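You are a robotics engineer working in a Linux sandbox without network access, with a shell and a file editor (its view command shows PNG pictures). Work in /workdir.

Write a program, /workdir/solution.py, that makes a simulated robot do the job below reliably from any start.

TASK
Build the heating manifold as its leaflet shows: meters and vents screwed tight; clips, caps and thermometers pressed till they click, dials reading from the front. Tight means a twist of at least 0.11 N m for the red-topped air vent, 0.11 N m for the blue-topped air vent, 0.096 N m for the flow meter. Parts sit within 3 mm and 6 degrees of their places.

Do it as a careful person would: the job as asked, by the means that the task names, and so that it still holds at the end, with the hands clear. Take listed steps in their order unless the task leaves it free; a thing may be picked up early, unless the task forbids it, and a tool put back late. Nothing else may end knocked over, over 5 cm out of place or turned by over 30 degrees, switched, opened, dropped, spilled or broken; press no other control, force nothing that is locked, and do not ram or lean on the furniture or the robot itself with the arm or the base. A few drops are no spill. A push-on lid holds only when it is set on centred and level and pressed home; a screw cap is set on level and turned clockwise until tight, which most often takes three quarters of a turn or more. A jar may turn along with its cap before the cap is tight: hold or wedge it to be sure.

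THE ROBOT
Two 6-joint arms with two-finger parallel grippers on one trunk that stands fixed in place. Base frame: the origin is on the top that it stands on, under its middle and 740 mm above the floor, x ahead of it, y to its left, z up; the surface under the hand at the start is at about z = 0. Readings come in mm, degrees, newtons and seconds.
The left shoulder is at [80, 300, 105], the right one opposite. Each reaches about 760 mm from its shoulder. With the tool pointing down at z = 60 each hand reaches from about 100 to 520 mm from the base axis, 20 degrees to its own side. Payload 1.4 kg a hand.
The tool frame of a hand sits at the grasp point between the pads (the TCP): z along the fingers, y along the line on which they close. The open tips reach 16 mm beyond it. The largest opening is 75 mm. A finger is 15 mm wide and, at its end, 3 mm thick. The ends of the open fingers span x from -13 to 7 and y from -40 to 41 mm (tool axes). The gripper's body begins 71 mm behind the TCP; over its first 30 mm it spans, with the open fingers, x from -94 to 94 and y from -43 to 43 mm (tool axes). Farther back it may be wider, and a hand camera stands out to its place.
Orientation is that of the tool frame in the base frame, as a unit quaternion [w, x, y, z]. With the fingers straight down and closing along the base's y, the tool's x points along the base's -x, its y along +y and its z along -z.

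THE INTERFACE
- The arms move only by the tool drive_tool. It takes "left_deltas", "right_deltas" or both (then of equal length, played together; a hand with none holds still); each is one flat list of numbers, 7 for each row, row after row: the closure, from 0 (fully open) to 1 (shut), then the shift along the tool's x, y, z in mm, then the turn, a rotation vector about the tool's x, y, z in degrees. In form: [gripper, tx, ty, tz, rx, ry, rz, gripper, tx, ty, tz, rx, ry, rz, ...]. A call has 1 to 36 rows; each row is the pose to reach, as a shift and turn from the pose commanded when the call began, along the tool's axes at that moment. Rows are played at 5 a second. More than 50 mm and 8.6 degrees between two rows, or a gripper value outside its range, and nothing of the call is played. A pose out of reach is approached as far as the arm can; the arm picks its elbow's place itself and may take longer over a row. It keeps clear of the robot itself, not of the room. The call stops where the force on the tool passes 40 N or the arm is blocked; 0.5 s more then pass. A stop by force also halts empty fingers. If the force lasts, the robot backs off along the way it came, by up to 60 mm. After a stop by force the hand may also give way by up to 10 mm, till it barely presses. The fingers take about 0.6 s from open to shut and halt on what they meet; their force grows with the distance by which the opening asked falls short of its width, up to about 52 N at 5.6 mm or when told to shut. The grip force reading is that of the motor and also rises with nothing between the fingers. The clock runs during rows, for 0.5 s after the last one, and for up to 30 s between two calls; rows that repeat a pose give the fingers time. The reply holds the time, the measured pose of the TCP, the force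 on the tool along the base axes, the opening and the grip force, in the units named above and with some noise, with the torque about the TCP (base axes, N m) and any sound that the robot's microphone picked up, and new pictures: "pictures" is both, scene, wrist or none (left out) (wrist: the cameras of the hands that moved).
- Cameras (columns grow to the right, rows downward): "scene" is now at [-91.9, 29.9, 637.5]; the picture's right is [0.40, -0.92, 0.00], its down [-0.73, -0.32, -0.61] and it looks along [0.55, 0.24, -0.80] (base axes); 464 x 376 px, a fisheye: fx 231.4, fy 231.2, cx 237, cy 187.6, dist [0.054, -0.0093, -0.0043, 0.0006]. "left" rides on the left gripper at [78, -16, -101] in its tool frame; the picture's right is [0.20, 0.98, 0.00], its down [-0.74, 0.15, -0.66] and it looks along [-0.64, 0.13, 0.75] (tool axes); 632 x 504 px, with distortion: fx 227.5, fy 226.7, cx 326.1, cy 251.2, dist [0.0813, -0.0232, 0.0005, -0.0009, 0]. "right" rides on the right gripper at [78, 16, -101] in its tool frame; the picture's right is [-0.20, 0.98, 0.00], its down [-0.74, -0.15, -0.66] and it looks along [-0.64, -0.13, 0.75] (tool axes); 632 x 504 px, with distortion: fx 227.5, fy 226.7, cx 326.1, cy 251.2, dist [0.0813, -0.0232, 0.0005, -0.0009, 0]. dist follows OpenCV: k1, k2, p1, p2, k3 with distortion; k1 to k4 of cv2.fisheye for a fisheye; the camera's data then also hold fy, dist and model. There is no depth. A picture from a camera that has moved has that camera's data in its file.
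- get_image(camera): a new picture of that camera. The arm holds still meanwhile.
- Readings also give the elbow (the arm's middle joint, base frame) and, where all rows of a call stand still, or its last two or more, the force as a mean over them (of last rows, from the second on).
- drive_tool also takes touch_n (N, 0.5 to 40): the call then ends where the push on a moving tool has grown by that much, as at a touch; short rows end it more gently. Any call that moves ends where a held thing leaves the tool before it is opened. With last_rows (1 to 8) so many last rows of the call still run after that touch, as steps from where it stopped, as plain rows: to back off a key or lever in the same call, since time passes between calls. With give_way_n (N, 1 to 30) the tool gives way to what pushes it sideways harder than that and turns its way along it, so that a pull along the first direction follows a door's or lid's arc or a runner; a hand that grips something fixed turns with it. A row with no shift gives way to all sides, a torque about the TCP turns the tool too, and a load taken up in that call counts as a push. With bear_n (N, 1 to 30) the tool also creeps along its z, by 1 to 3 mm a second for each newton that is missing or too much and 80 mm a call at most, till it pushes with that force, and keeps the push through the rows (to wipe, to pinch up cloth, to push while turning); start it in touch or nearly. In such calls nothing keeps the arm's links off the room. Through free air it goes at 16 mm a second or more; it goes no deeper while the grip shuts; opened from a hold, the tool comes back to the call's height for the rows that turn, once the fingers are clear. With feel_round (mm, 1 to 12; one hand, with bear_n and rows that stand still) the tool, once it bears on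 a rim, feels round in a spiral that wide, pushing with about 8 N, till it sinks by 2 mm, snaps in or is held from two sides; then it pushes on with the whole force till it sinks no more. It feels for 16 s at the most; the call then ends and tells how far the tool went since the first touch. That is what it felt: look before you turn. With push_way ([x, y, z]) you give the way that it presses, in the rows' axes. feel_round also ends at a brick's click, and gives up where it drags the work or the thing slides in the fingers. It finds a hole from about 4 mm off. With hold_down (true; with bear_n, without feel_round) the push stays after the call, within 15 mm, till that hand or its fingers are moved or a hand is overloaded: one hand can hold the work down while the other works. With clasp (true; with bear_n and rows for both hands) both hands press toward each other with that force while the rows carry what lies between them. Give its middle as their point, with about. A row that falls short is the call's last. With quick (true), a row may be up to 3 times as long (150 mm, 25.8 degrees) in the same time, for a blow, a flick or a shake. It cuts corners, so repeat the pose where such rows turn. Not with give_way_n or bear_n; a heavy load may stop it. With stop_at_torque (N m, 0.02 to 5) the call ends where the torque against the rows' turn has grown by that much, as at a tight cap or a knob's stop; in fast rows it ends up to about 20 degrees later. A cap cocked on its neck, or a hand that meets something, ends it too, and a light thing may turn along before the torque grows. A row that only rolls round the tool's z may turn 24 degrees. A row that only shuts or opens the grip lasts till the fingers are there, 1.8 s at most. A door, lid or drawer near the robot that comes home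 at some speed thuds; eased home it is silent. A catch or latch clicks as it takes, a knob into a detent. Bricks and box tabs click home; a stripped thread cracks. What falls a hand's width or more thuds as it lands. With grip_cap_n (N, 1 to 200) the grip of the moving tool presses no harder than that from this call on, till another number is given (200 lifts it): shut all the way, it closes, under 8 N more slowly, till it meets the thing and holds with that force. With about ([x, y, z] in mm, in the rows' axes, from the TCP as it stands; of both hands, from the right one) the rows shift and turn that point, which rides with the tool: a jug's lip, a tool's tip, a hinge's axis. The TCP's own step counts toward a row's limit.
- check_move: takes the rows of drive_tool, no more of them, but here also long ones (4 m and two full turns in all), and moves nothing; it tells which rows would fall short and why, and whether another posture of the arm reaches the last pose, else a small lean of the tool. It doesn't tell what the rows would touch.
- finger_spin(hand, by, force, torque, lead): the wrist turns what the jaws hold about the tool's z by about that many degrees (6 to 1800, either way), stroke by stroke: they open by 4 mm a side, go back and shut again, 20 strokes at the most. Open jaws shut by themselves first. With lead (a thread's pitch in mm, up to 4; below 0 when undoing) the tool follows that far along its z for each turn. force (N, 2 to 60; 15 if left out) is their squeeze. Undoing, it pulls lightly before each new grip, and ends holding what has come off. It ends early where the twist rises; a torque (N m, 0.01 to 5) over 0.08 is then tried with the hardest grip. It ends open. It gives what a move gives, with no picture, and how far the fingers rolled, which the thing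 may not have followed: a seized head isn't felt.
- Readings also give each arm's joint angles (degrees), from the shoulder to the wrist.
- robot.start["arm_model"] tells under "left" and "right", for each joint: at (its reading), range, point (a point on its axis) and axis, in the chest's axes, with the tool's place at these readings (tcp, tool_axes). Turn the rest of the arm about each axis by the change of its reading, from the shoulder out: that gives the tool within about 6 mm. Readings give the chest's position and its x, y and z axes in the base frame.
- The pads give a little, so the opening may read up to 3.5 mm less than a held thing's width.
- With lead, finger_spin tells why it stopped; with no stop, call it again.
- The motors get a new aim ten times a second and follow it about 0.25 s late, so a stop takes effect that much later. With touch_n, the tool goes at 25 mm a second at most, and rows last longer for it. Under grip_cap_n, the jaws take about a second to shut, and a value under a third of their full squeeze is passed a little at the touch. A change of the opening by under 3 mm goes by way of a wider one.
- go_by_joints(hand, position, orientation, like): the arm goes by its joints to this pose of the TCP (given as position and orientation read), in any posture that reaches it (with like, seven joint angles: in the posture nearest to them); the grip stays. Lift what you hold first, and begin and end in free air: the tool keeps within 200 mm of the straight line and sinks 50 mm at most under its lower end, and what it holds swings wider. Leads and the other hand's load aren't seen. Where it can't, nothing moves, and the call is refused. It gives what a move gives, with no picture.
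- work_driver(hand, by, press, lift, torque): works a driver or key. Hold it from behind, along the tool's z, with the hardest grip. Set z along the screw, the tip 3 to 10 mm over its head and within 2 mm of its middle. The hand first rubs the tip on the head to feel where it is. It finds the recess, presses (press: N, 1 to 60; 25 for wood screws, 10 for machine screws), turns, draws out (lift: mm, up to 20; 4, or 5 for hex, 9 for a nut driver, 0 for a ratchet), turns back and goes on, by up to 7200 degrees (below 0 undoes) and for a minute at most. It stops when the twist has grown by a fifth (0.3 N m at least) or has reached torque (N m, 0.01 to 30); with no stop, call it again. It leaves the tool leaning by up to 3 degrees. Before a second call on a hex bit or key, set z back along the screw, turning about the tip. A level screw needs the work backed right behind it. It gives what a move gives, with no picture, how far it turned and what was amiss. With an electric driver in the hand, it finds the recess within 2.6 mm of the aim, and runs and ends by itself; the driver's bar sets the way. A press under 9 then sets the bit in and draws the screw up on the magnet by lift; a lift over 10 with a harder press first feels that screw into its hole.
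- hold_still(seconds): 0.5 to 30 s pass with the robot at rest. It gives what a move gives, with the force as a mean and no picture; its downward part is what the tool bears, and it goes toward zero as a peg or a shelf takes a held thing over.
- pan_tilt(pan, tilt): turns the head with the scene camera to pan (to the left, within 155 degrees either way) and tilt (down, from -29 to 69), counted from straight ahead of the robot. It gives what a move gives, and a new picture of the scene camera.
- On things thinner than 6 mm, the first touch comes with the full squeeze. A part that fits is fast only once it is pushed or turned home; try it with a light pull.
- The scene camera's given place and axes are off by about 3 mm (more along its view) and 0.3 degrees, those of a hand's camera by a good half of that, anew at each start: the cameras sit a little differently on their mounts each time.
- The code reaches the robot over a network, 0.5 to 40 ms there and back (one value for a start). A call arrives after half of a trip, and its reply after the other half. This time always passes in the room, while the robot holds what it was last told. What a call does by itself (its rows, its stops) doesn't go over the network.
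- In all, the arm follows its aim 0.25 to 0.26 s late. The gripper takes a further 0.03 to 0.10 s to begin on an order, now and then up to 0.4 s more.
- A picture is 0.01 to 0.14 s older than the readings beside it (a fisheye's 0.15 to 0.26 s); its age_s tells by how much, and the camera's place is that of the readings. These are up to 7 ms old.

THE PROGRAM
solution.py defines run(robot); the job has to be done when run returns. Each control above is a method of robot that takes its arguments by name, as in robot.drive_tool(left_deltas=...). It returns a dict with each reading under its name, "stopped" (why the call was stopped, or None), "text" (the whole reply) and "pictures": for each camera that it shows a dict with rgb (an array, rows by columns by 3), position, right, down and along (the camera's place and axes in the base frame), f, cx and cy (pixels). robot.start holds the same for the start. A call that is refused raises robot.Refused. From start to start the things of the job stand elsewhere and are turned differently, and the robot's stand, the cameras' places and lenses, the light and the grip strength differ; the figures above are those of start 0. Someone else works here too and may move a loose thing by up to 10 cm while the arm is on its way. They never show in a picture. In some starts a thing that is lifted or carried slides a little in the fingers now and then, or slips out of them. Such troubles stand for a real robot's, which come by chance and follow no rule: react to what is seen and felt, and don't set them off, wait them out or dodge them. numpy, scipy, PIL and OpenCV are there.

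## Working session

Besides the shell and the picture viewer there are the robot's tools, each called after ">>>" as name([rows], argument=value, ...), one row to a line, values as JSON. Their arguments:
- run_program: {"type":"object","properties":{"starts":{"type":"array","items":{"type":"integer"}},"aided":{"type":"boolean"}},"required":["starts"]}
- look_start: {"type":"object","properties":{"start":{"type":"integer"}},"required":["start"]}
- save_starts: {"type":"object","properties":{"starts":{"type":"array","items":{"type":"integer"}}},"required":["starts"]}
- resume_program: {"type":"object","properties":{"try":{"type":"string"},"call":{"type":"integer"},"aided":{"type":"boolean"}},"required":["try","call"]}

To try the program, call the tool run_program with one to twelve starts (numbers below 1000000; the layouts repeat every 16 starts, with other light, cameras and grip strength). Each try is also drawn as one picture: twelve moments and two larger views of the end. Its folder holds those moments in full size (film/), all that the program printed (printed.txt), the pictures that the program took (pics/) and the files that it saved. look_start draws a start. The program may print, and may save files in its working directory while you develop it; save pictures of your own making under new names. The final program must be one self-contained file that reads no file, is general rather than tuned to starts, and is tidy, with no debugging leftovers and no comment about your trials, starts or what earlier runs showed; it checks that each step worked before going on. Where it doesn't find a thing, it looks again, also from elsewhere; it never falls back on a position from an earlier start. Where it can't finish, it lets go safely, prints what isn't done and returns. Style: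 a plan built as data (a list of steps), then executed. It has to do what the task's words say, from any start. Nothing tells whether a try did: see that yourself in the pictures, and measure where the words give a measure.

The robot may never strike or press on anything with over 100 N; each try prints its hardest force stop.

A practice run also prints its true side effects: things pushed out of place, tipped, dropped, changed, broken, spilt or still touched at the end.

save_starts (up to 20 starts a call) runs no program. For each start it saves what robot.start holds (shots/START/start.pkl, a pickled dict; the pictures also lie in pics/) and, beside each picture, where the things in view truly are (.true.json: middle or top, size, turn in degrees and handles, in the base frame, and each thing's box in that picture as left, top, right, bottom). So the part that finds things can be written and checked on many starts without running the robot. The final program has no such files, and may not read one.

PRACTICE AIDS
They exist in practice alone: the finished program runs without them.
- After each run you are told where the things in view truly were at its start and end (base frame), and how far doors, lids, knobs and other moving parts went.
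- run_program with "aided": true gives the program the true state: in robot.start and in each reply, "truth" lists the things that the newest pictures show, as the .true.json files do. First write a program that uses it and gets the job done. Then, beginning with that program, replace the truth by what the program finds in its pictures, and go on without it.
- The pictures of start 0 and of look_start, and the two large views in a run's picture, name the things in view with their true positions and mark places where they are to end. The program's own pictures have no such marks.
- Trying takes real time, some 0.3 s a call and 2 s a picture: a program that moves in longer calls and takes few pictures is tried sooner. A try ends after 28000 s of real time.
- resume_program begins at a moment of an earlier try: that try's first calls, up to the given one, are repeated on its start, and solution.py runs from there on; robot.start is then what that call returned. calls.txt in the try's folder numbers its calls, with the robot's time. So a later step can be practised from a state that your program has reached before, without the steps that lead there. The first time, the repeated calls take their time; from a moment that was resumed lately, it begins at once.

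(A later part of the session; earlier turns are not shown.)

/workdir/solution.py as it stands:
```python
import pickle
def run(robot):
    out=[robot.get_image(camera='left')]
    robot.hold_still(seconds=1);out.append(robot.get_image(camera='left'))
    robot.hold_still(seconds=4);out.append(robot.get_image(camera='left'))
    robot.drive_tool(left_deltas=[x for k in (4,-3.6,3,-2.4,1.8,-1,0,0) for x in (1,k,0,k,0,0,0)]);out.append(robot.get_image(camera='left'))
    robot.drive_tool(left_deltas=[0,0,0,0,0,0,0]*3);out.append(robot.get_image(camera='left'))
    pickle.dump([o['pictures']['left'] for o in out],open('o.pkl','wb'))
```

```bash
cd /workdir && wc -l src/* && cat dev/mk.sh && cat src/85_handling.py
```

```text
   129 src/10_geometry.py
   147 src/20_shapes.py
    93 src/30_models.py
    97 src/35_kinds.py
   140 src/40_fit.py
   150 src/45_view.py
   189 src/50_kinematics.py
   164 src/60_arm.py
   188 src/65_world.py
   267 src/70_finding.py
   241 src/75_planning.py
   190 src/80_looking.py
   219 src/85_handling.py
   309 src/90_plan.py
  2523 total
#!/bin/bash
cd /workdir; cat src/*.py "$@" > solution.py; python -c "import ast;ast.parse(open('solution.py').read())"


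# ---------------------------------------------------------------------------
# Picking up, carrying and setting down
# ---------------------------------------------------------------------------

EMPTY = 5.0


def aligned(frame, goal, kind):
    """Of the poses in which a part is at the goal, the one nearest to its present pose."""
    if kind.round:
        return pose(goal[:3, 3], swing(frame[:3, 2], goal[:3, 2]) @ frame[:3, :3])
    return min(goal @ kind.turns, key=lambda option: norm(twist_to(frame, option)[3:]))


def holding_pose(arm, goal):
    """The tool's pose at which the held part is at the goal."""
    return aligned(arm.pose @ arm.in_hand, goal, arm.held.kind) @ inv(arm.in_hand)


def height_over(arm, goal):
    """How far the held part is above the goal."""
    return (arm.pose @ arm.in_hand)[2, 3] - goal[2, 3]


def true_grip(arm):
    """The grip in which an arm holds its part by now."""
    grip = copy.copy(arm.grip)
    grip.frame = inv(arm.in_hand)
    return grip


class Handler(Scout):
    """Moves loose parts."""

    def spot(self, arm, part, near):
        """Measures the place of a part that is about to be gripped, from above it or with the fingers near it."""
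        before, picture = part.pose, self.look(arm)
        support = self.world.sight(picture, part, 1.5 if near else 3, arm.bodies())
        snap("spot", picture, [part], self.world.things + arm.bodies())
        trace("spot", support, twist_to(before, part.pose))
        if support < 0.47 and not near and part.kind not in BARS:
            support = self.recognise(arm, part, picture)
        if support < (0.22 if near else 0.33):
            part.pose = before
            if not self.world.hidden(part, picture.pose[:3, 3]):
                self.world.lose(part, in_vain=True)
                raise Trouble(f"the {part.kind.name} is not where it was seen")

    def recognise(self, arm, part, picture):
        """Tries each way in which a faint part may rest, keeps the one best confirmed and tells its edge support."""
        world, kind, view = self.world, part.kind, self.view(picture)
        view.reset([thing for thing in world.things if thing is not part], world.field)
        pixel, ground = picture.project(part.middle), max(apply(part.pose, kind.hull)[:, 2].min(), 0)
        frames, offers = [part.pose], [(0, 0, part.pose)]
        for frame in poses_of(kind):
            middle = apply(frame, kind.middle)
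            frames.append(moved(frame, picture.on_level(pixel, ground + middle[2])[0] - middle))
        for frame in frames:
            part.pose = frame
            support = world.sight(picture, part, 3, arm.bodies())
            gain, area = view.gains(part)[:, 0]
            share = gain / max(area, 30)
            if share > (0.2 if world.missed(part) else 0.6):
                offers.append((support + share / 2 + 0.04 * (frame is frames[0]), support, part.pose))
        _, support, part.pose = max(offers, key=lambda offer: offer[0])
        trace("recognise", support, twist_to(frames[0], part.pose), np.array(sorted(offer[0] * 10 for offer in offers)[::-1][:4]))
        return support

    def pick(self, transfer):
        """Grips a part and lifts it clear."""
        arm, grip, part = transfer.arm, transfer.grip, transfer.part
        relative = inv(part.pose) @ transfer.start
        arm.opening = grip.width + PLAY
        hover = withdrawn(arm, transfer.start, LIFT)
        self.travel(arm, hover, hover)
        self.spot(arm, part, near=False)
        if norm(twist_to(transfer.start, part.pose @ relative) * [1, 1, 1, 0.6, 0.6, 0.6]) > 8:
            raise Trouble(f"the {part.kind.name} has shifted")
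        arm.come_down(part.pose @ relative, LIFT, 2)
        self.spot(arm, part, near=True)
        if norm(twist_to(arm.pose, part.pose @ relative)[:3] * [1, 1, 0.5]) > 2.8:
            arm.come_down(part.pose @ relative, 6, 2)
        if norm(twist_to(arm.pose, part.pose @ relative)[:3]) > 8:
            self.world.lose(part, in_vain=True)
            raise Trouble(f"the fingers do not get round the {part.kind.name}")
        arm.open_to(0, grip_cap_n=200)
        trace("shut", arm.width, twist_to(arm.pose, part.pose @ relative))
        if abs(arm.width - grip.width) > 4:
            arm.open_to(max(grip.width, arm.width) + PLAY)
            self.world.lose(part, in_vain=True)
            raise Trouble(f"the fingers did not close on the {part.kind.name}")
        arm.held, arm.grip, part.held, arm.model.load = part, grip, True, part.kind.load
        arm.in_hand = self.squeezed(inv(arm.pose) @ part.pose, relative, transfer)
        arm.withdraw(LIFT + 20 * part.kind.load)
        self.check_hold(arm)

    @staticmethod
    def squeezed(in_hand, relative, transfer):
        """A part's pose in the hand once the closing pads have centred and squared it."""
        kind = transfer.part.kind
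        across = unit(in_hand[1, :3] * [1, 1, 0]) if kind.round or kind in DIALS else relative[:3, 1]
        point = apply(in_hand @ relative, EZ * transfer.grip.depth)
        return pose(point * [1, 0, 1], swing(in_hand[:3, :3] @ across, EY)) @ pose(-point) @ in_hand

    def let_go(self, arm):
        """Takes the part out of the arm's care, and returns it."""
        part = arm.held
        part.pose = arm.pose @ arm.in_hand
        arm.held, part.held, arm.model.load = None, False, 0
        return part

    def check_hold(self, arm):
        if arm.width < EMPTY:
            part = self.let_go(arm)
            self.world.lose(part)
            raise Trouble(f"the {part.kind.name} slipped out of the fingers")

    def fit_in_hand(self, arm, picture):
        """Fits the held part to a picture, allowing for a longer slide and then for a swing only if need be.
        Tells its edge support."""
        part, tool, fits = arm.held, arm.pose, []

        def measure(in_hand, slide, turns):
            part.pose = tool @ in_hand
            shifts = np.vstack([tool[:3, :3] * [slide, 0.3, slide], np.zeros((3, 3))])
            turning = screws(apply(tool, EZ * 8), tool[:3, :3].T, part.pose[:3, 3]) * turns
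            return self.world.measure(picture, part, np.c_[shifts, turning], arm.bodies())

        for slide in (2, 5, 10):
            support = measure(arm.in_hand, slide, (0.3, 2 * slide, 0.4))
            fits.append((support - slide / 150, part.pose))
            if support > part.kind.plain:
                break
        if max(one[0] for one in fits) < 0.7 * part.kind.plain:
            for swung, swivelled in itertools.product(range(-60, 61, 20), (0,) if part.kind.round else (-15, 0, 15)):
                measure(pose(EZ * 8, rot(EY * swung)) @ pose(-EZ * 8) @ arm.in_hand @ about_z(swivelled), 3, (7, 10, 7))
                fits.append((measure(inv(tool) @ part.pose, 3, (4, 6, 4)) - 0.08, part.pose))
        support, part.pose = max(fits, key=lambda one: one[0])
        snap("gauge", picture, [part], self.world.things + arm.bodies())
        trace("gauge", np.array([one[0] * 10 for one in fits[:3]] + [support * 10] * (len(fits) > 3)), twist_to(arm.in_hand, inv(tool) @ part.pose))
        return support

    def gauge(self, arm):
        """Measures how the part sits in the hand. Tells whether it has slid."""
        self.check_hold(arm)
        part, picture, before = arm.held, self.look(arm), arm.in_hand
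        tool = arm.pose
        if self.fit_in_hand(arm, picture) < 0.66 * part.kind.plain:
            raise Trouble(f"the {part.kind.name} is not to be made out in the hand")
        shift, sight = part.pose[:3, 3] - (tool @ before)[:3, 3], unit(part.middle - picture.pose[:3, 3])
        if norm(shift) < 3.5 and part.kind not in BARS:
            part.pose = moved(part.pose, -0.6 * (shift @ sight) * sight)
        arm.in_hand = inv(tool) @ part.pose
        if part.kind in VENTS:
            self.check_colour(part, View(picture, arm.bodies(), self.world.table))
        return norm(twist_to(before, arm.in_hand)) > 5

    def check_colour(self, vent, view):
        """A lying vent may have hidden its top, so the two may have been taken for each other."""
        trace("colour", vent.kind.name, redness(vent, [view]))
        if redness(vent, [view]) * (1 if vent.kind is RED_VENT else -1) < -40:
            for other in self.world.parts[:]:
                if other.kind in VENTS and other is not vent and not other.fitted:
                    self.world.lose(other)
            raise Trouble("the vent in the hand has the other colour")

    def bring(self, arm, goal, entry):
        """Brings the held part to just above where it enters its place; goal() tells that place."""
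        kind, grip = arm.held.kind, arm.grip
        for _ in range(3):
            (cost,), (tool,) = grip_costs(arm, self.world.room(), kind, goal(), entry + 10, [grip])
            if not np.isfinite(cost):
                raise Trouble(f"the {kind.name} cannot be set in as it is held")
            self.travel(arm, withdrawn(arm, tool, entry + 10), raised(tool, entry + 10))
            if not self.gauge(arm):
                break
            grip = true_grip(arm)
            arm.withdraw(8)
        arm.come_down(raised(holding_pose(arm, goal()), entry + 2.5), 6, 0.7)
        self.check_hold(arm)

    def release(self, arm, rise=LIFT):
        """Opens the fingers and takes the hand away. Returns the part."""
        arm.ease()
        part = self.let_go(arm)
        arm.open_to(max(arm.grip.width, arm.width) + PLAY)
        arm.withdraw(rise)
        return part

    def set_down(self, arm, goal):
        """Sets the held part down at a stopover."""
        self.bring(arm, lambda: goal, 2)
        arm.follow(arm.line(raised(holding_pose(arm, goal), -2.5 - 4 * arm.held.kind.load), 2))
        trace("down", height_over(arm, goal))
        part = self.release(arm)
        part.pose = aligned(part.pose, goal, part.kind)

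    def put_aside(self, arm):
        """Sets the held part down wherever there is room, by feel, and forgets where it is."""
        room, part, grip = self.world.room(), arm.held, true_grip(arm)
        part.pose = arm.pose @ arm.in_hand
        offers = [grip_costs(arm, room, part.kind, stop, LIFT, [grip]) for stop in stopovers(room, part)]
        if not offers:
            raise Trouble(f"there is no room to put the {part.kind.name} down")
        _, (tool,) = min(offers, key=lambda offer: offer[0][0])
        self.travel(arm, withdrawn(arm, tool, 30))
        arm.follow(arm.line(raised(tool, 12), 10) + arm.line(raised(tool, -4), 3, raised(tool, 12)))
        self.world.lose(self.release(arm))

    def clear(self, arm):
        """Gets a hand clear of the work, and empty."""
        if arm.held and arm.width < EMPTY:
            self.world.lose(self.let_go(arm))
        if arm.pose[2, 3] < 170:
            arm.withdraw(min(170 - arm.pose[2, 3], 45))
        if arm.held:
            self.put_aside(arm)
```

```bash
cd /workdir && cat src/75_planning.py src/35_kinds.py
```

```text
# ---------------------------------------------------------------------------
# Choosing grips and ways
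# ---------------------------------------------------------------------------

PLAY, LIFT, STOPOVER = 12.0, 16.0, 14.0
STOPOVER_PLACES = [(200, 0), (200, 120), (200, -120), (330, 0), (220, -300), (220, 300), (330, -430), (330, 430)]
TUCKED = np.array([0, -12, 85, 62, 90, 0])
ARCHES = [(0, 3), (0, 6), (0.15, 6), (0, 12), (0.3, 12), (0.6, 8), (0.3, 22), (0.6, 22), (1, 0), (1, 15)]
JOINT_STRIDES = np.array([1.6, 1.6, 1.8, 4, 4, 6])


def finger_points():
    """Points on a finger whose inner face is at y = 0."""
    points = []
    for z in (16, 11, 5, -2, -10, -19, -28, -38, -50, -62):
        back, inner, outer = [np.interp(-z, -FINGER[:, 0], column) for column in FINGER.T[1:]]
        xs = np.linspace(back, FINGER_FRONT, int((FINGER_FRONT - back) / 9) + 2)
        points += [(x, outer, z) for x in xs] + [(x, inner, z) for x in xs[[0, -1]]]
    return np.array(points)


def body_points(sign):
    """Points on the palm, the camera and the wrist."""
    palm = itertools.product(np.linspace(-94, 8, 8), np.linspace(-44, 44, 7), (-70,))
    rim = itertools.product((-94, 8), np.linspace(-44, 44, 5), (-88, -106))
    camera = itertools.product((62, 78, 94), np.array([-18, 0, 18]) - 16 * sign, (-85, -101, -119))
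    bracket = itertools.product((25, 44), (-25, 0, 25), (-100, -125))
    wrist = [(36 * np.cos(a) - 44, 36 * np.sin(a), z) for a in np.arange(8) * np.pi / 4 for z in (-135, -165, -200)]
    return np.array([*palm, *rim, *camera, *bracket, *wrist], float)


FINGER_POINTS = finger_points()
BODY_POINTS = {sign: body_points(sign) for sign in (-1, 1)}


def spread_out(frames, points):
    return points @ np.swapaxes(frames[..., :3, :3], -1, -2) + frames[..., None, :3, 3]


def segment_distance(points, start, end):
    way = (end - start)[..., None, :]
    along = np.clip(((points - start[..., None, :]) * way).sum(-1) / (way * way).sum(-1), 0, 1)
    return norm(points - start[..., None, :] - along[..., None] * way)


def hand_margins(arm, room, frames, opening):
    """The least room that the fingertips, the fingers and the rest of the arm have at each pose."""
    finger = FINGER_POINTS + EY * opening / 2
    fingers = np.minimum(*[room.around(spread_out(frames, finger * [1, side, 1])) for side in (-1, 1)])
    tips = FINGER_POINTS[:, 2] > 0
    points = spread_out(frames, BODY_POINTS[arm.sign])
    shoulder, elbow, end = arm.kin.skeleton(arm.model.reach(frames)[0])
    own = np.minimum(segment_distance(points[..., ::2, :], shoulder, elbow),
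                     segment_distance(points[..., ::2, :], shoulder * 0 + arm.kin.base, shoulder)).min(-1) - 56
    across = unit(np.cross(end - shoulder, EZ))
    forearm = np.stack([elbow + (end - elbow) * t + across * y - EZ * 40 for t in (0, 0.4, 0.7, 1) for y in (-35, 0, 35)], -2)
    body = np.minimum(room.around(np.concatenate([points, forearm], -2)).min(-1), own)
    return np.stack([fingers[..., tips].min(-1), fingers[..., ~tips].min(-1), body], -1)


def crowding(margins):
    """What it costs to have so little room; infinite if the hand would touch."""
    cost = (np.array([2.0, 8.0, 24.0]) / np.maximum(margins, 0.5)).sum(-1)
    return np.where((margins >= [1, 2, 6]).all(-1), cost, np.inf)


def raised(frames, height):
    out = np.array(frames)
    out[..., 2, 3] += height
    return out


def withdrawn(arm, frames, rise):
    """The poses from which the hand comes down on these: above and behind them, leaning as the wrist needs."""
    out = raised(frames, rise)
    out[..., :3, 3] += 50 * unit(EZ - out[..., :3, 2])
    lean = np.clip(arm.model.reach(out)[0][..., 3] - 82, 0, 15) * 1.5
    across = unit(np.cross(out[..., :3, 3] - arm.kin.base, EZ))
    out[..., :3, :3] = Rotation.from_rotvec(across * lean[..., None] * RAD).as_matrix() @ out[..., :3, :3]
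    return out


def station_costs(arm, room, frames, opening, rise):
    """What it costs the arm to work at each of these poses, coming down the last rise mm straight."""
    stages = np.stack([frames, raised(frames, rise / 2), raised(frames, rise), withdrawn(arm, frames, rise)], 1)
    angles, spare = arm.model.reach(stages)
    spare = np.where(abs(angles[:, 0] - angles[:, -1]).max(-1) < 60, spare.min(1), 0)
    costs, able = np.full(len(frames), np.inf), spare > 2
    costs[able] = crowding(hand_margins(arm, room, stages[able], opening).min(1)) + 12 / spare[able]
    return costs


def grip_costs(arm, room, kind, frame, rise, holds=None):
    """For each grip of a part at this pose: its least cost, and the tool's pose for that."""
    holds = holds or kind.grips
    frames = frame @ kind.turns @ np.array([grip.frame for grip in holds])[:, None]
    widths = np.array([grip.width for grip in holds])
    costs = np.zeros(frames.shape[:2])
    for width in set(widths):
        some = frames[widths == width]
        costs[widths == width] = station_costs(arm, room, some.reshape(-1, 4, 4), width + PLAY, rise).reshape(len(some), -1)
    costs += (frames[..., 2, 1] / 0.25) ** 2
    return costs.min(1), frames[np.arange(len(frames)), costs.argmin(1)]


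def stopovers(room, part):
    """Poses at free places on the table in which a part may be set down, upright or lying much as it does."""
    grid = np.array([(x, y, 0) for x in range(120, 560, 20) for y in range(-760, 761, 20)], float)
    bare = room.layers[..., -1] <= MARGINS[-1]
    ring = np.array([rot(EZ * a) @ EX * 25 for a in range(0, 360, 60)])
    grid = grid[bare[cells_of(grid[:, None] + ring)].all(1)]
    kind, frames = part.kind, []
    lying = max((rest for rest in kind.rests if rest[2, 2] > -0.3),
                key=lambda rest: ((rest @ kind.turns)[:, 2, :3] @ part.pose[2, :3]).max())
    for rest in [kind.rests[0]] + [lying] * (lying is not kind.rests[0]):
        for yaw in [0] if kind.round and abs(rest[2, 2]) > 0.95 else range(0, 360, 30 if kind in BARS else 45):
            frame = about_z(yaw) @ rest
            free = grid[bare[cells_of(grid[:, None] + apply(frame, kind.hull[::3]))].all(1)]
            spots = {tuple(free[norm(free[:, :2] - wish).argmin()]) for wish in STOPOVER_PLACES if len(free)}
            frames += [pose(spot) @ frame for spot in sorted(spots)]
    return frames


@dataclass
class Transfer:
    """One carrying of a part: by which arm and grip, from which pose of the tool, to which pose of the part."""

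    arm: Arm
    grip: Grip
    part: Thing
    start: np.ndarray
    goal: np.ndarray
    final: bool
    cost: float


def choose_transfer(arms, room, part, seat, rise, penalties):
    """The first transfer of the cheapest way of a part to its seat, with up to four stopovers.
    A fallen thermometer is stood up first, so that its face can be read."""
    kind = part.kind
    direct = np.inf if kind in DIALS and not part.upright else 0
    own = np.array([grip.cost + penalties.get(grip, 0) for grip in kind.grips])

    def costs(frame, height):
        return np.array([grip_costs(arm, room, kind, frame, height)[0] for arm in arms])

    start, tools = map(np.array, zip(*[grip_costs(arm, room, kind, part.pose, LIFT) for arm in arms]))
    start += own / 2 + np.array([[penalties.get(arm, 0)] for arm in arms])
    ends = [costs(seat, rise) + own]
    goals = [seat]
    if (start + ends[0]).min() + direct > STOPOVER + 10:
        stops = stopovers(room, part)
        at = [costs(stop, LIFT) + own / 4 for stop in stops]
        for _ in range(4):
            onward = np.min(ends, 0)
            ends[1:] = [cost + (cost + onward).min() + STOPOVER for cost in at]
        goals += stops
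    totals = start + np.array([ends[0] + direct, *ends[1:]])
    goal, arm, grip = np.unravel_index(totals.argmin(), totals.shape)
    if np.isfinite(totals.min()):
        return Transfer(arms[arm], kind.grips[grip], part, tools[arm, grip], goals[goal], goal == 0, totals.min())


def choose_clearing(arms, room, part, places):
    """The cheapest transfer of a part to a stopover that is well away from these places."""
    transfers = []
    for arm in arms:
        start, tools = grip_costs(arm, room, part.kind, part.pose, LIFT)
        for stop in stopovers(room, part):
            costs = start + grip_costs(arm, room, part.kind, stop, LIFT)[0] + [grip.cost for grip in part.kind.grips]
            best = costs.argmin()
            if np.isfinite(costs[best]) and norm(np.array(places) - stop[:3, 3]).min() > 130:
                transfers.append(Transfer(arm, part.kind.grips[best], part, tools[best], stop, False, costs[best]))
    return min(transfers, key=lambda transfer: transfer.cost, default=None)


@dataclass
class Stroke:
    """A way to turn a part clockwise: by which arm and grip, from which pose of the tool and how far."""

    arm: Arm
    grip: Grip
    start: np.ndarray
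    span: float
    cost: float


def choose_stroke(arms, room, part, penalties):
    """The cheapest stroke in which the hand swings round a part's axis without meeting its neighbours."""
    kind, strokes = part.kind, []
    for arm, grip in itertools.product(arms, kind.grips):
        if grip.width == kind.grips[0].width and -30 <= grip.tilt <= 75 and grip.depth < 10:
            tools = pose(part.pose[:3, 3]) @ kind.turns @ grip.frame
            worst = costs = station_costs(arm, room, tools, grip.width + PLAY, 8)
            for count in range(1, 9):
                worst = np.maximum(worst, np.roll(costs, count))
                cost = worst.min() + grip.cost + 70 / count + penalties.get(grip, 0) + penalties.get(arm, 0)
                strokes.append(Stroke(arm, grip, tools[worst.argmin()], count * 15, cost))
    best = min(strokes, key=lambda stroke: stroke.cost)
    return best if np.isfinite(best.cost) else None


def free_way(arm, room, goal):
    """The corners of the shortest way through free air to these joint readings, over an arch if need be,
    and how much room that way lacks."""
    ends = [arm.angles, goal]
    places = np.array([arm.model.tool_pose(end)[:3, 3] for end in ends])
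    firsts, lasts = [[tuple(end), *map(tuple, arches(arm, end))] for end in ends]

    def length(start, end):
        return norm(np.subtract(end, start) / JOINT_STRIDES)

    @functools.cache
    def lack(start, end):
        if start == end:
            return 0.0
        frames = np.array([arm.model.tool_pose(angles) for angles in np.linspace(start, end, int(length(start, end)) + 2)])
        margins = hand_margins(arm, room, frames, arm.width).min(-1)
        if arm.held:
            load = spread_out(frames @ arm.in_hand, arm.held.kind.hull)
            margins = np.minimum(margins, room.around(load).min(-1))
        wanted = np.clip(norm(frames[:, None, :3, 3] - places).min(1) / 3, 1, 18)
        return (np.maximum(1 - margins / wanted, 0) ** 2).sum()

    ways = [[(firsts[0], first), (last, lasts[0]), (first, last)] for first in firsts for last in lasts]
    best = np.inf, None
    for legs in sorted(ways, key=lambda legs: sum(length(*leg) for leg in legs)):
        cost = sum(length(*leg) for leg in legs)
        for leg in legs:
            cost += 300 * lack(*leg) if cost < best[0] else 0
        best = min(best, (cost, legs), key=lambda way: way[0])
    return [*map(np.array, best[1][2]), goal], sum(lack(*leg) for leg in best[1])


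def arches(arm, angles):
    """Joint readings with the hand drawn in and raised, by more and more."""
    corners = [angles + tuck * (TUCKED - angles) * [0, 1, 1, 1, 1, 0] + lift * np.array([0, -1, 0, 1, 0, 0])
               for tuck, lift in ARCHES]
    return np.clip(corners, *(arm.kin.range + [4, -4]).T)


# ---------------------------------------------------------------------------
# Kinds of parts: how each may rest and be gripped
# ---------------------------------------------------------------------------

TILTS = np.arange(-105, 106, 7.5)
SIDEWAYS = np.array([-105, -90, -75, 60, 75, 90, 105])
OVERTURNED = np.array([-150, -135, -120, 120, 135, 150])


def about_z(angle):
    return pose(axes=rot(EZ * angle))


def resting(height, turn=(0, 0, 0), middle=0.0):
    """A part's pose over a point of a level surface; the point of its axis at middle is at that height."""
    return pose(EZ * height, rot(turn)) @ pose(-EZ * middle)


class Grip:
    """A way to hold a part: the fingertips at a point of it, turned about its axis and tilted."""

    def __init__(self, point, width, turn, tilt, depth, cost):
        self.point, self.width, self.tilt, self.depth = np.array(point, float), width, tilt, depth
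        self.frame = pose(point, turn @ rot(-EY * tilt) @ DOWN) @ pose(-EZ * depth)
        self.cost = cost + ((tilt - 12) / 25) ** 2


def grips(point, width, spins=(0,), tilts=TILTS, depth=8.0, cost=0.0, roll=0):
    return [Grip(point, width, rot(EX * roll) @ rot(EZ * spin), tilt, depth, cost) for spin in spins for tilt in tilts]


def shallow_grips(point, width):
    """Grips for a lying part whose fingertips keep well off the table."""
    return grips(point, width, tilts=SIDEWAYS, depth=12, cost=2)


class Kind:
    """A kind of part, of which the kit has count. It looks the same at so many turns about its z, sinks so far
    into a tray's hole, and is spotted by its signs: a point of it for each telling material. It is plainly
    there where a picture shows the share plain of its edges."""

    def __init__(self, name, count, shape, turns, signs, holds, rests=(), sink=0.0, load=0.0, plain=0.52):
        self.name, self.count, self.shape, self.signs = name, count, shape, signs
        self.grips, self.sink, self.load, self.plain = holds, sink, load, plain
        self.turns = np.array([about_z(360 * i / turns) for i in range(turns)])
        self.round = turns > 2
        self.rests = [np.eye(4), *rests]
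        self.outline = Body(shape, np.eye(4)).edges(EZ * 1e3)[0]
        self.middle = (self.outline.min(0) + self.outline.max(0)) / 2
        self.radius = norm(self.outline - self.middle).max()
        self.hull = self.outline[np.unique(np.round(self.outline / 5), axis=0, return_index=True)[1]]


def bar_kind(name, colour, port_top, port_width):
    """A bar is held by its sides. A lying one is shifted by its middle outlet and port, and stood up by that port."""
    holds = grips((0, 0, 36), 32, (0, 180), np.arange(-15, 23, 7.5), 3)
    for side in (-1, 1):
        for depth in (9, 17):
            holds += grips((0, 0, port_top / 2), port_top, (0, 180), (-15, 0, 15, 30), depth, depth / 4, 90 * side)
        holds += grips((0, -3.5 * side, port_top - 2), port_width, (-90 * side,), (45, 52.5), 13.5, cost=45)
    rests = [resting(16.5, (90 * side, 0, 0), 35) for side in (-1, 1)]
    return Kind(name, 1, bar_shape(colour), 1, {colour: (-143, 0, 38)}, holds, rests, 12, load=0.5, plain=0.38)


def vent_kind(name, colour):
    holds = grips((0, 0, 37), 27) + grips((0, 0, 44), 27, cost=0.5) + shallow_grips((0, 0, 37), 27)
    signs = {colour: (0, 0, 53), BRASS: (0, 0, 32)}
    return Kind(name, 1, vent_shape(colour), 24, signs, holds, [resting(13.9, (0, 90, 0), 30)], 8)


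def dial_kind(name, colour):
    holds = grips((0, 0, 27), 40, np.arange(0, 360, 15), np.arange(-45, 61, 15))
    holds += grips((0, 0, 27), 40, (0, 180), [-60, *SIDEWAYS, *OVERTURNED], 12)
    rests = [resting(13.4, (0, 53.7, 0), 16.5), resting(19.9, (0, 90, 0), 16.5), resting(16.5, (180, 0, 0), 16.5)]
    return Kind(name, 1, dial_shape(colour), 1, {colour: (0, 0, 28)}, holds, rests, 12)


RED_BAR, BLUE_BAR = bar_kind("red bar", RED, 61, 24), bar_kind("blue bar", BLUE, 66, 25)
RED_VENT, BLUE_VENT = vent_kind("red vent", RED), vent_kind("blue vent", BLUE)
RED_DIAL, BLUE_DIAL = dial_kind("red thermometer", RED), dial_kind("blue thermometer", BLUE)
CLIP = Kind("clip", 4, clip_shape(), 2, {BLACK: (0, 0, 35)},
            grips((0, 0, 33), 45, depth=3) + grips((0, 0, 42), 45, cost=1) + grips((0, 0, 36), 45, tilts=OVERTURNED)
            + grips((0, 20, 36), 18, (90, 270), cost=6),
            [resting(9, (0, 90, 0), 25), resting(22.4, (90, 0, 0), 25), resting(24.8, (180, 0, 0), 25)])
METER = Kind("flow meter", 3, METER_SHAPE, 24, {RED: (0, 0, 21)},
             grips((0, 0, 21), 21, depth=9) + grips((0, 0, 42), 13, cost=1.5) + shallow_grips((0, 0, 21), 21),
             [resting(10.7, (0, 95, 0), 27.4)], 8)
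INSERT = Kind("valve insert", 3, INSERT_SHAPE, 24, {BRASS: (0, 0, 15)},
              grips((0, 0, 18), 19, tilts=[*TILTS, *OVERTURNED], depth=12),
              [resting(9.5, (0, 81, 0), 11.3), resting(12.5, (0, 144, 0), 14.2)], 11.3)
CAP = Kind("valve cap", 3, CAP_SHAPE, 24, {BLUE: (0, 0, 17)},
           grips((0, 0, 17), 32, tilts=[*TILTS, *OVERTURNED], depth=9) + shallow_grips((0, 0, 17), 32),
           [resting(16, (0, 90, 0), 15), resting(15, (180, 0, 0), 15)])
BARS, VENTS, DIALS = [RED_BAR, BLUE_BAR], [RED_VENT, BLUE_VENT], [RED_DIAL, BLUE_DIAL]
KINDS = [*BARS, CLIP, METER, INSERT, CAP, *VENTS, *DIALS]
```

```bash
cd /workdir && cat src/90_plan.py src/80_looking.py
```

```text
# ---------------------------------------------------------------------------
# The leaflet as a list of steps, and how a step is carried out
# ---------------------------------------------------------------------------

SET, CLICK, SCREW = "set in", "pressed till it clicks", "screwed tight"


@dataclass(eq=False)
class Step:
    """A part goes to a place (x, y, z, yaw) on the plate or on a bar. It begins to enter at the height entry
    over that place, and stands at the height proud till it is fastened."""

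    kind: Kind
    base: Kind
    place: tuple
    entry: float
    proud: float
    fastening: str

    @property
    def height(self):
        """How high it stands over its place when the hand first lets go of it."""
        return self.proud if self.fastening == SCREW else 0

    def __str__(self):
        return f"{self.kind.name} on the {self.base.name if self.base else 'plate'}, {self.fastening}"


PLAN = [
    Step(RED_BAR, None, (48, 0, 12, -90), 11, 0, SET),
    Step(BLUE_BAR, None, (-48, 0, 12, -90), 11, 0, SET),
    *(Step(CLIP, None, (x, y, 20, 90), 43, 3, CLICK) for x in (48, -48) for y in (85, -85)),
    *(Step(METER, RED_BAR, (x, 0, 53, 0), 8, 5, SCREW) for x in (0, -50, 50)),
    *(Step(INSERT, BLUE_BAR, (x, 0, 53, 0), 13, 0, SET) for x in (0, -50, 50)),
    *(Step(CAP, BLUE_BAR, (x, 0, 57, 0), 27, 3, CLICK) for x in (0, -50, 50)),
    Step(RED_VENT, RED_BAR, (121, 0, 53, 0), 8, 5, SCREW),
    Step(BLUE_VENT, BLUE_BAR, (121, 0, 53, 0), 8, 5, SCREW),
    Step(RED_DIAL, RED_BAR, (-121, 0, 53, 0), 21, 6, CLICK),
    Step(BLUE_DIAL, BLUE_BAR, (-121, 0, 53, 0), 21, 6, CLICK),
]
ATTEMPTS = 12
PITCH, SLIPPING_TWIST, TIGHT_TWIST = 1.5, 750, 0.15


def offset_from(seat, part):
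    return twist_to(aligned(part.pose, seat, part.kind), part.pose)


def sits_right(offset):
    return norm(offset[:2]) < 3.5 and abs(offset[2]) < 4 and norm(offset[3:]) < 5


class Fitter(Handler):
    """Carries out the steps."""

    def __init__(self, robot):
        super().__init__(robot)
        self.placed, self.penalties, self.chosen = {}, {}, None

    def seat(self, step):
        bars = {part.kind: part for part in self.placed.values()}
        return (bars[step.base] if step.base else self.world.plate).pose @ level_pose(*step.place)

    def carry_out(self, step):
        self.penalties = {}
        for attempt in range(ATTEMPTS):
            self.chosen = None
            try:
                if attempt:
                    self.recover(step)
                if step not in self.placed:
                    self.record(step, self.in_place(step) or self.install(step))
                if step.fastening == SCREW:
                    self.tighten(step)
                return
            except Trouble as trouble:
                print(f"{step}: {trouble}")
                trace("TROUBLE", trouble)
                for choice, penalty in ((self.chosen.arm, 1), (self.chosen.grip, 3)) if self.chosen else ():
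                    self.penalties[choice] = self.penalties.get(choice, 0) + penalty
        raise Trouble("it did not work in several attempts")

    def recover(self, step):
        """Clears the hands and finds what has gone missing. A part that was lost over its seat may sit there."""
        world, busy = self.world, [arm for arm in self.arms if not arm.parked]
        for arm in busy:
            self.clear(arm)
        if busy and step.kind in world.missing() and norm((world.last_seen - self.seat(step)[:3, 3])[:2]) < 60:
            part = Thing(step.kind.shape, self.seat(step), step.kind)
            if self.inspect(busy[0], part, step, step.proud)[0] > part.kind.plain:
                world.parts.append(part)
        if world.missing():
            self.hunt([self.view(self.look(arm)) for arm in busy])

    def next_transfer(self, step):
        """The cheapest transfer of a fitting part toward the seat, or else of a part that is in its way."""
        world, seat = self.world, self.seat(step)
        loose = [part for part in world.parts if not part.fitted]
        parts = [part for part in loose if part.kind is step.kind]
        parts = [part for part in parts if norm(part.pose[:3, 3] - seat[:3, 3]) < 30] or parts

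        def way(part, *without):
            return choose_transfer(self.arms, world.room([part, *without]), part, seat, step.entry + 10, self.penalties)

        transfers = [transfer for transfer in map(way, parts) if transfer]
        if transfers:
            return min(transfers, key=lambda transfer: transfer.cost)
        for part, other in itertools.product(parts, loose):
            near = min(norm(other.middle - part.middle) - part.kind.radius, norm(other.middle - seat[:3, 3]))
            if other is not part and near < 170 and way(part, other):
                transfer = choose_clearing(self.arms, world.room([other]), other, [part.middle, seat[:3, 3]])
                if transfer:
                    return transfer
        for part in parts:
            world.lose(part, in_vain=True)
        raise Trouble(f"no {step.kind.name} is within reach" if parts else f"no {step.kind.name} is to be found")

    def install(self, step):
        """Fetches a part, by way of stopovers if need be, sets it in and looks whether it has stayed there."""
        for _ in range(8):
            transfer = self.chosen = self.next_transfer(step)
            arm = transfer.arm
            trace("==", transfer.part.kind.name, transfer.part.middle, arm.side, transfer.grip.tilt, transfer.cost, transfer.final or transfer.goal[:3, 3])
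            self.pick(transfer)
            if transfer.final:
                break
            self.set_down(arm, transfer.goal)
        else:
            raise Trouble("the part does not get nearer to its seat")
        self.loosen_marks()
        self.bring(arm, lambda: self.seat(step), step.entry)
        if step.kind in DIALS and not arm.held.read:
            raise Trouble("the face of the thermometer is not legible")
        self.insert(arm, step)
        part = self.release(arm)
        support, error = self.inspect(arm, part, step, step.height)
        if support < 0.85 * part.kind.plain:
            self.world.lose(part)
            raise Trouble(f"the {part.kind.name} has not stayed in its place")
        if step.fastening != CLICK and not sits_right(error):
            raise Trouble(f"the {part.kind.name} does not sit right")
        return part

    def in_place(self, step):
        """A part that has come to sit in its place, though that did not go as planned."""
        seat = raised(self.seat(step), step.height)
        return next((part for part in self.world.parts if part.kind is step.kind and step.fastening != CLICK
                     and sits_right(offset_from(seat, part))), None)

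    def record(self, step, part):
        """Notes that a part is in its place. A bar is a landmark from now on."""
        part.fitted, self.placed[step] = True, part
        if part.kind in BARS:
            self.world.mark(part, [1, 1, 0.5])
        else:
            part.pose = aligned(part.pose, raised(self.seat(step), step.height), part.kind)

    def loosen_marks(self):
        """Work on the bars shifts them a little."""
        for part in self.placed.values():
            if part.kind in BARS:
                self.world.mark(part, [0.7, 0.7, 0.3])

    def insert(self, arm, step):
        """Sinks the held part into its place and presses it home, measuring anew where it catches."""
        for _ in range(3):
            seat, arm.heard = self.seat(step), ""
            if self.sink(arm, step, seat) and self.press(arm, step, seat):
                return
            self.check_hold(arm)
            arm.ease()
            arm.follow(arm.line(raised(arm.pose, step.entry + 10 - height_over(arm, seat)), 6))
            self.gauge(arm)
            arm.come_down(raised(holding_pose(arm, self.seat(step)), step.entry + 2.5), 6, 0.7)
        raise Trouble("the part does not go in")

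    def sink(self, arm, step, seat):
        """Lowers the part in stages too short to push hard, and stirs it where it catches. Tells whether it is in."""
        tool, stalls, height = holding_pose(arm, seat), 0, height_over(arm, seat)
        inside = {SET: step.entry / 2, CLICK: step.proud + 4, SCREW: step.proud}[step.fastening]
        home = arm.model.angles_for(tool)
        give = twist_to(tool, arm.model.tool_pose(home + arm.pushing(home, seat[:3, 3], -EZ)))
        while height > inside + 0.4 * stalls and "snap" not in arm.heard:
            if stalls > 2:
                return False
            if stalls:
                stage = moved(raised(tool, height), give / -give[2] * (3.5 + 4 * step.kind.load))
            else:
                stage = raised(tool, max(height - 8 - 4 * step.kind.load, step.proud - 3))
            circle = [moved(stage, rot(EZ * angle) @ EX * (1.5 + 1.5 * stalls)) for angle in range(0, 450, 45)]
            arm.follow(arm.line(stage, 2.5) + [arm.model.angles_for(frame) for frame in [*circle, stage] * (stalls > 0)])
            stalls = stalls + 1 if height - height_over(arm, seat) < (1.2 if stalls else 3) else 0
            height = height_over(arm, seat)
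            trace("sink", stalls, twist_to(tool, arm.pose))
            self.check_hold(arm)
        return True

    def press(self, arm, step, seat):
        """Presses the part down, and harder till it clicks if it has to. Tells whether it is home."""
        clicks = step.fastening == CLICK
        home = arm.model.angles_for(raised(holding_pose(arm, seat), 0 if clicks else step.proud))
        for force in (10, 15, 20, 26) if clicks else (5 + 8 * step.kind.load,):
            aim = home + arm.pushing(home, seat[:3, 3], -EZ * force)
            arm.send([(arm.aim + aim) / 2, aim, aim])
            trace("press", force, twist_to(holding_pose(arm, seat), arm.pose), arm.heard.strip())
            if not clicks or "snap" in arm.heard:
                return True
        return False

    def inspect(self, arm, part, step, height):
        """Looks at a part that should stand at this height over its seat: how plain it is, and how far off."""
        spread = PLANAR * [2, 2, 0.8] if part.kind in BARS else np.diag([1.5, 1.5, 2.5, 1, 1, 0 if part.spun else 1])
        findings = []
        for picture in self.sides(arm, apply(self.seat(step), part.kind.middle)):
            seat = raised(self.seat(step), height)
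            part.pose = aligned(part.pose, seat, part.kind)
            support = self.world.measure(picture, part, spread, arm.bodies())
            offset = offset_from(seat, part)
            findings.append((support > part.kind.plain and sits_right(offset), support, offset, part.pose))
            snap("confirm", picture, [part], self.world.things + arm.bodies())
            trace("confirm", support, offset, true_error(self, part, seat))
            if findings[-1][0]:
                break
        _, support, offset, part.pose = max(findings, key=lambda finding: finding[:2])
        return support, offset

    def tighten(self, step):
        """Turns a part clockwise, stroke by stroke, till it is tight, with a grip that slips before the thread suffers."""
        part = self.placed[step]
        stroke = self.chosen = choose_stroke(self.arms, self.world.room([part]), part, self.penalties)
        if not stroke:
            raise Trouble("there is no room to turn the part")
        arm, grip, seat = stroke.arm, stroke.grip, self.seat(step)
        trace("turning", arm.side, grip.tilt, stroke.span, stroke.cost)
        arm.opening = grip.width + PLAY
        hover = withdrawn(arm, stroke.start, LIFT)
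        self.travel(arm, hover, hover)
        self.look(arm)
        relative, seat = pose(-part.pose[:3, 3]) @ stroke.start, self.seat(step)
        height = part.pose[2, 3] - seat[2, 3]

        def swung(angle, lower=0.0):
            return pose(seat[:3, 3] + EZ * (height - lower), rot(-EZ * angle)) @ relative

        def arc(start, end, stride, lower=0.0):
            angles = np.linspace(start, end, int(abs(end - start) / stride) + 2)[1:]
            return [arm.model.angles_for(swung(angle, lower)) for angle in angles]

        arm.come_down(swung(0), LIFT, 1.5)
        turned, stopped, testing, idle, squeeze = 0, False, False, [0.1], SLIPPING_TWIST / grip.width
        while turned < 1800:
            arm.open_to(0, grip_cap_n=squeeze)
            if abs(arm.width - grip.width) > 4:
                break
            testing = not testing and (stopped or height <= 0)
            if testing:
                arm.follow(arc(0, 15, 3), 1)
            else:
                stopped = not arm.follow(arc(0, stroke.span, 7.6, 1.5), 0, stop_at_torque=0.2)
            twist, angle = arm.reply[arm.side + "_torque"][2], -twist_to(swung(0), arm.pose)[5]
            trace(" turn", turned, angle, stopped, twist * 100, twist_to(swung(angle), arm.pose)[:3], arm.width, true_error(self, part, seat))
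            arm.open_to(grip.width + PLAY)
            turned, height = turned + max(angle, 10), max(height - PITCH * angle / 360, 0)
            part.pose = raised(part.pose, seat[2, 3] + height - part.pose[2, 3])
            if testing and twist > np.median(idle) + TIGHT_TWIST:
                arm.follow(arc(angle, angle, 8))
                arm.withdraw(LIFT)
                support, error = self.inspect(arm, part, step, 0)
                if support > part.kind.plain and error[2] > 3.5:
                    raise Trouble("the part binds before it is home")
                part.pose = aligned(part.pose, self.seat(step), part.kind)
                return
            squeeze *= 1.15 if testing else 1
            if height > 1 and not (stopped or testing):
                idle.append(twist)
            arm.follow(arc(angle, 0, 8.2), 0)
        arm.open_to(grip.width + PLAY)
        raise Trouble("the part does not get tight")

    def finish(self):
        """Lets go of whatever is held and takes the hands away."""
        for arm in self.arms:
            try:
                if arm.held and arm.width > EMPTY:
                    arm.withdraw(45)
                    self.put_aside(arm)
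                elif arm.pose[2, 3] < 140:
                    arm.withdraw(30)
                self.park(arm)
            except Trouble as trouble:
                print(f"{arm.side} arm: {trouble}")


def run(robot):
    fitter, left = Fitter(robot), list(PLAN)
    try:
        fitter.survey()
        while left:
            fitter.carry_out(left[0])
            left.pop(0)
    except (Trouble, robot.Refused) as trouble:
        print(f"Stopping: {trouble}")
    fitter.finish()
    for step in left:
        print(f"Not done: {step}")
    if not left:
        print("The manifold is built.")


# ---------------------------------------------------------------------------
# Going about and looking
# ---------------------------------------------------------------------------


class Trouble(Exception):
    """Something did not go as planned."""


def reaching(arm, place, tilt, roll, lean=0):
    """A tool pose at a place: tilted away from the arm's base, leaning sideways and rolled about itself."""
    turn = rot(EZ * heading(np.array(place) - arm.kin.base)) @ rot(-EY * tilt) @ rot(EX * lean)
    return pose(place, turn @ rot(EZ * roll) @ DOWN)


class Lookout:
    """The poses from which a hand's camera can survey the table, and what it sees from them."""

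    def __init__(self, arm):
        self.arm, self.lens = arm, Picture(arm.robot.start["pictures"][arm.side])
        self.lens.pose = arm.camera_pose()
        self.blind = cv2.dilate(np.uint8(View(self.lens, arm.bodies(), NEARBY).masked), np.ones((31, 31))) > 0
        self.lens.pose = np.eye(4)
        random = np.random.default_rng(0)
        draws = random.uniform((-100, 170, 140, -5, -100, -30), (100, 600, 220, 35, 100, 30), (3000, 6))
        self.frames = np.array([reaching(arm, arm.kin.base + rot(EZ * bearing) @ (reach, 0, z), *turns)
                                for bearing, reach, z, *turns in draws])
        self.frames = self.frames[(arm.model.reach(self.frames)[1] > 10) & (self.frames[:, 1, 3] * arm.sign > -150)]

    def clarity(self, frames, points):
        """How well each point shows from each tool pose, from 0 to 1."""
        cameras = frames @ self.arm.model.camera
        rays = points - cameras[:, None, :3, 3]
        pixels = self.lens.project(rays @ cameras[:, :3, :3])
        u, v = np.clip(pixels, 0, self.lens.size - 1).astype(int).transpose(2, 0, 1)
        shown = self.lens.inside(pixels, 25) & ~self.blind[v, u]
        return shown * np.clip((500 - norm(rays)) / 200, 0, 1) * np.clip((-unit(rays)[..., 2] - 0.45) / 0.35, 0, 1)

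    def best(self, room, values):
        """The highest of these values that a free pose has, and that pose."""
        order = np.argsort(-values)[:150]
        free = (hand_margins(self.arm, room, self.frames[order], FULL_OPENING) >= 18).all(-1)
        best = order[free.argmax()]
        return values[best] * free.any(), self.frames[best]

    def overlooking(self, room, points, worth):
        """The pose that shows most of what is worth seeing."""
        return self.best(room, self.clarity(self.frames, points) @ worth)

    def beside(self, room, point, eyes):
        """The pose that shows a point from nearest by, and from another side than these eyes did."""
        rays = (self.frames @ self.arm.model.camera)[:, :3, 3] - point
        new = (unit(rays) @ unit(np.array(eyes) - point).T).max(1) < 0.92
        return self.best(room, self.clarity(self.frames, point[None])[:, 0] * new / norm(rays))


class Scout:
    """Two arms that take turns, and the cameras."""

    def __init__(self, robot):
        self.robot, self.world = robot, World()
        self.arms = [Arm(robot, side, self.world.estimate) for side in ("left", "right")]
        self.head, self.lookouts = Head(self.world.estimate), {arm: Lookout(arm) for arm in self.arms}

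    def in_view_of(self, arm):
        if arm.held:
            arm.held.pose = arm.pose @ arm.in_hand
        return arm.bodies() + [arm.held] * bool(arm.held)

    def view(self, picture):
        return View(picture, [body for arm in self.arms for body in arm.links() + self.in_view_of(arm)], self.world.table)

    def look(self, arm):
        """A picture from a hand, located by the landmarks in it. It is taken again if the arm was still swaying."""
        for pause in (0, 1):
            if pause:
                trace("retake")
                self.robot.hold_still(seconds=pause)
            arm.model.unsettle()
            picture = arm.picture()
            if self.world.locate(picture, arm, self.in_view_of(arm)):
                break
        return picture

    def overview(self):
        view = self.view(self.head.take(self.robot.pan_tilt(pan=0, tilt=55)))
        if self.world.plate:
            self.world.locate(view.picture, self.head, view.robot)
        return view

    def travel(self, arm, goal, then=None):
        """Takes the hand through free air to a pose, and then straight on to another."""
        for other in self.arms:
            if other is not arm and goal is not arm.parking:
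                self.park(other)
        arm.model.unsettle()
        corners, lack = free_way(arm, self.world.room(), arm.model.angles_for(goal))
        if lack > 0.3: trace("lack", lack, arm.pose[:3, 3], goal[:3, 3])
        path = arm.paced(corners)
        if not (arm.follow(path) if then is None else arm.arrive(path + arm.line(then, 15, goal))):
            raise Trouble("the arm was stopped on its way")

    def park(self, arm):
        if not arm.parked:
            self.travel(arm, arm.parking)

    def sides(self, arm, point):
        """Pictures of a point: from where the hand is, and then from other sides, in case it glares."""
        eyes = []
        for _ in range(4):
            if eyes:
                value, frame = self.lookouts[arm].beside(self.world.room(), point, eyes)
                if not value:
                    return
                arm.opening = FULL_OPENING
                self.travel(arm, frame)
            picture = self.look(arm)
            eyes.append(picture.pose[:3, 3])
            yield picture

    def survey(self):
        """Finds the kit, learns where the arms truly are by looking at it, and finds the parts."""
        world = self.world
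        views = [self.view(self.head.take(self.robot.start))]
        for arm in self.arms:
            self.park(arm)
        overview = self.overview()
        find_kit(world, [*views, overview])
        if not world.locate(overview.picture, self.head, overview.robot):
            raise Trouble("the plate and the trays are not to be seen")
        world.mark(world.plate, [0.01] * 3)
        map_clutter(world, [*views, overview])
        views = []
        for arm in self.arms[::-1]:
            for place, tilt, roll in CHECK_VIEWS:
                place = apply(world.plate.pose, np.array(place) * [1, arm.sign, 1])
                frames = np.array([reaching(arm, place, more, roll * arm.sign) for more in range(tilt, 70, 2)])
                able = (arm.model.reach(frames)[1] > 5) & (hand_margins(arm, world.room(), frames, FULL_OPENING) > 12).all(-1)
                if able.any():
                    self.travel(arm, frames[able.argmax()])
                    views.append(self.view(self.look(arm)))
            views.append(self.overview())
        overview.picture.pose = self.head.camera_pose()
        self.hunt([overview, *views])

    def hunt(self, views):
        """Looks for the missing parts in these views, then in an overview, and then from one place after another."""
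        world, search = self.world, Search(self.world)
        world.searching, unseen, arm = True, np.ones(CELLS)[::5, ::5], None
        points = np.dstack([GRID[::5, ::5], unseen * 20])
        try:
            for count in range(HUNT_VIEWS + 1):
                map_clutter(world, views)
                search.demand = max(1 - 0.03 * count, 0.7)
                search.add(views)
                if not world.missing() or count == HUNT_VIEWS:
                    break
                if not count:
                    for parking in self.arms:
                        self.park(parking)
                    views = [self.overview()]
                    overview = views[0]
                    continue
                interest = search.interest(overview)
                if world.last_seen is not None:
                    away = norm(GRID - world.last_seen[:2])
                    interest = interest * (1 + 5 * (away < 130)) + 10 * (away < 40)
                worth = (interest[::5, ::5] * unseen).ravel()
                chosen = np.argsort(-worth)[:500]
                offers = [(*lookout.overlooking(world.room(), points.reshape(-1, 3)[chosen], worth[chosen]), lookout)
                          for lookout in self.lookouts.values()]
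                _, frame, lookout = max(offers, key=lambda offer: offer[0] * (1.5 if offer[2].arm is arm else 1))
                arm = lookout.arm
                arm.opening = FULL_OPENING
                trace("hunt", [kind.name for kind in world.missing()], arm.side, frame[:3, 3], len(search.doubtful))
                self.travel(arm, frame)
                views = [self.view(self.look(arm))]
                unseen *= 1 - 0.9 * lookout.clarity(frame[None], points.reshape(-1, 3)).reshape(unseen.shape)
            map_clutter(world, [])
            keep_views(search)
        finally:
            world.searching = False


# Views of the kit that show an arm's errors: a place over the plate on the arm's side, a least tilt and a roll.
CHECK_VIEWS = [((-90, 380, 170), 0, 0), ((20, 330, 165), 15, -50), ((-30, 250, 140), 5, 60), ((0, 100, 140), 10, -80),
               ((20, 0, 130), 15, 80)]
HUNT_VIEWS = 15
```

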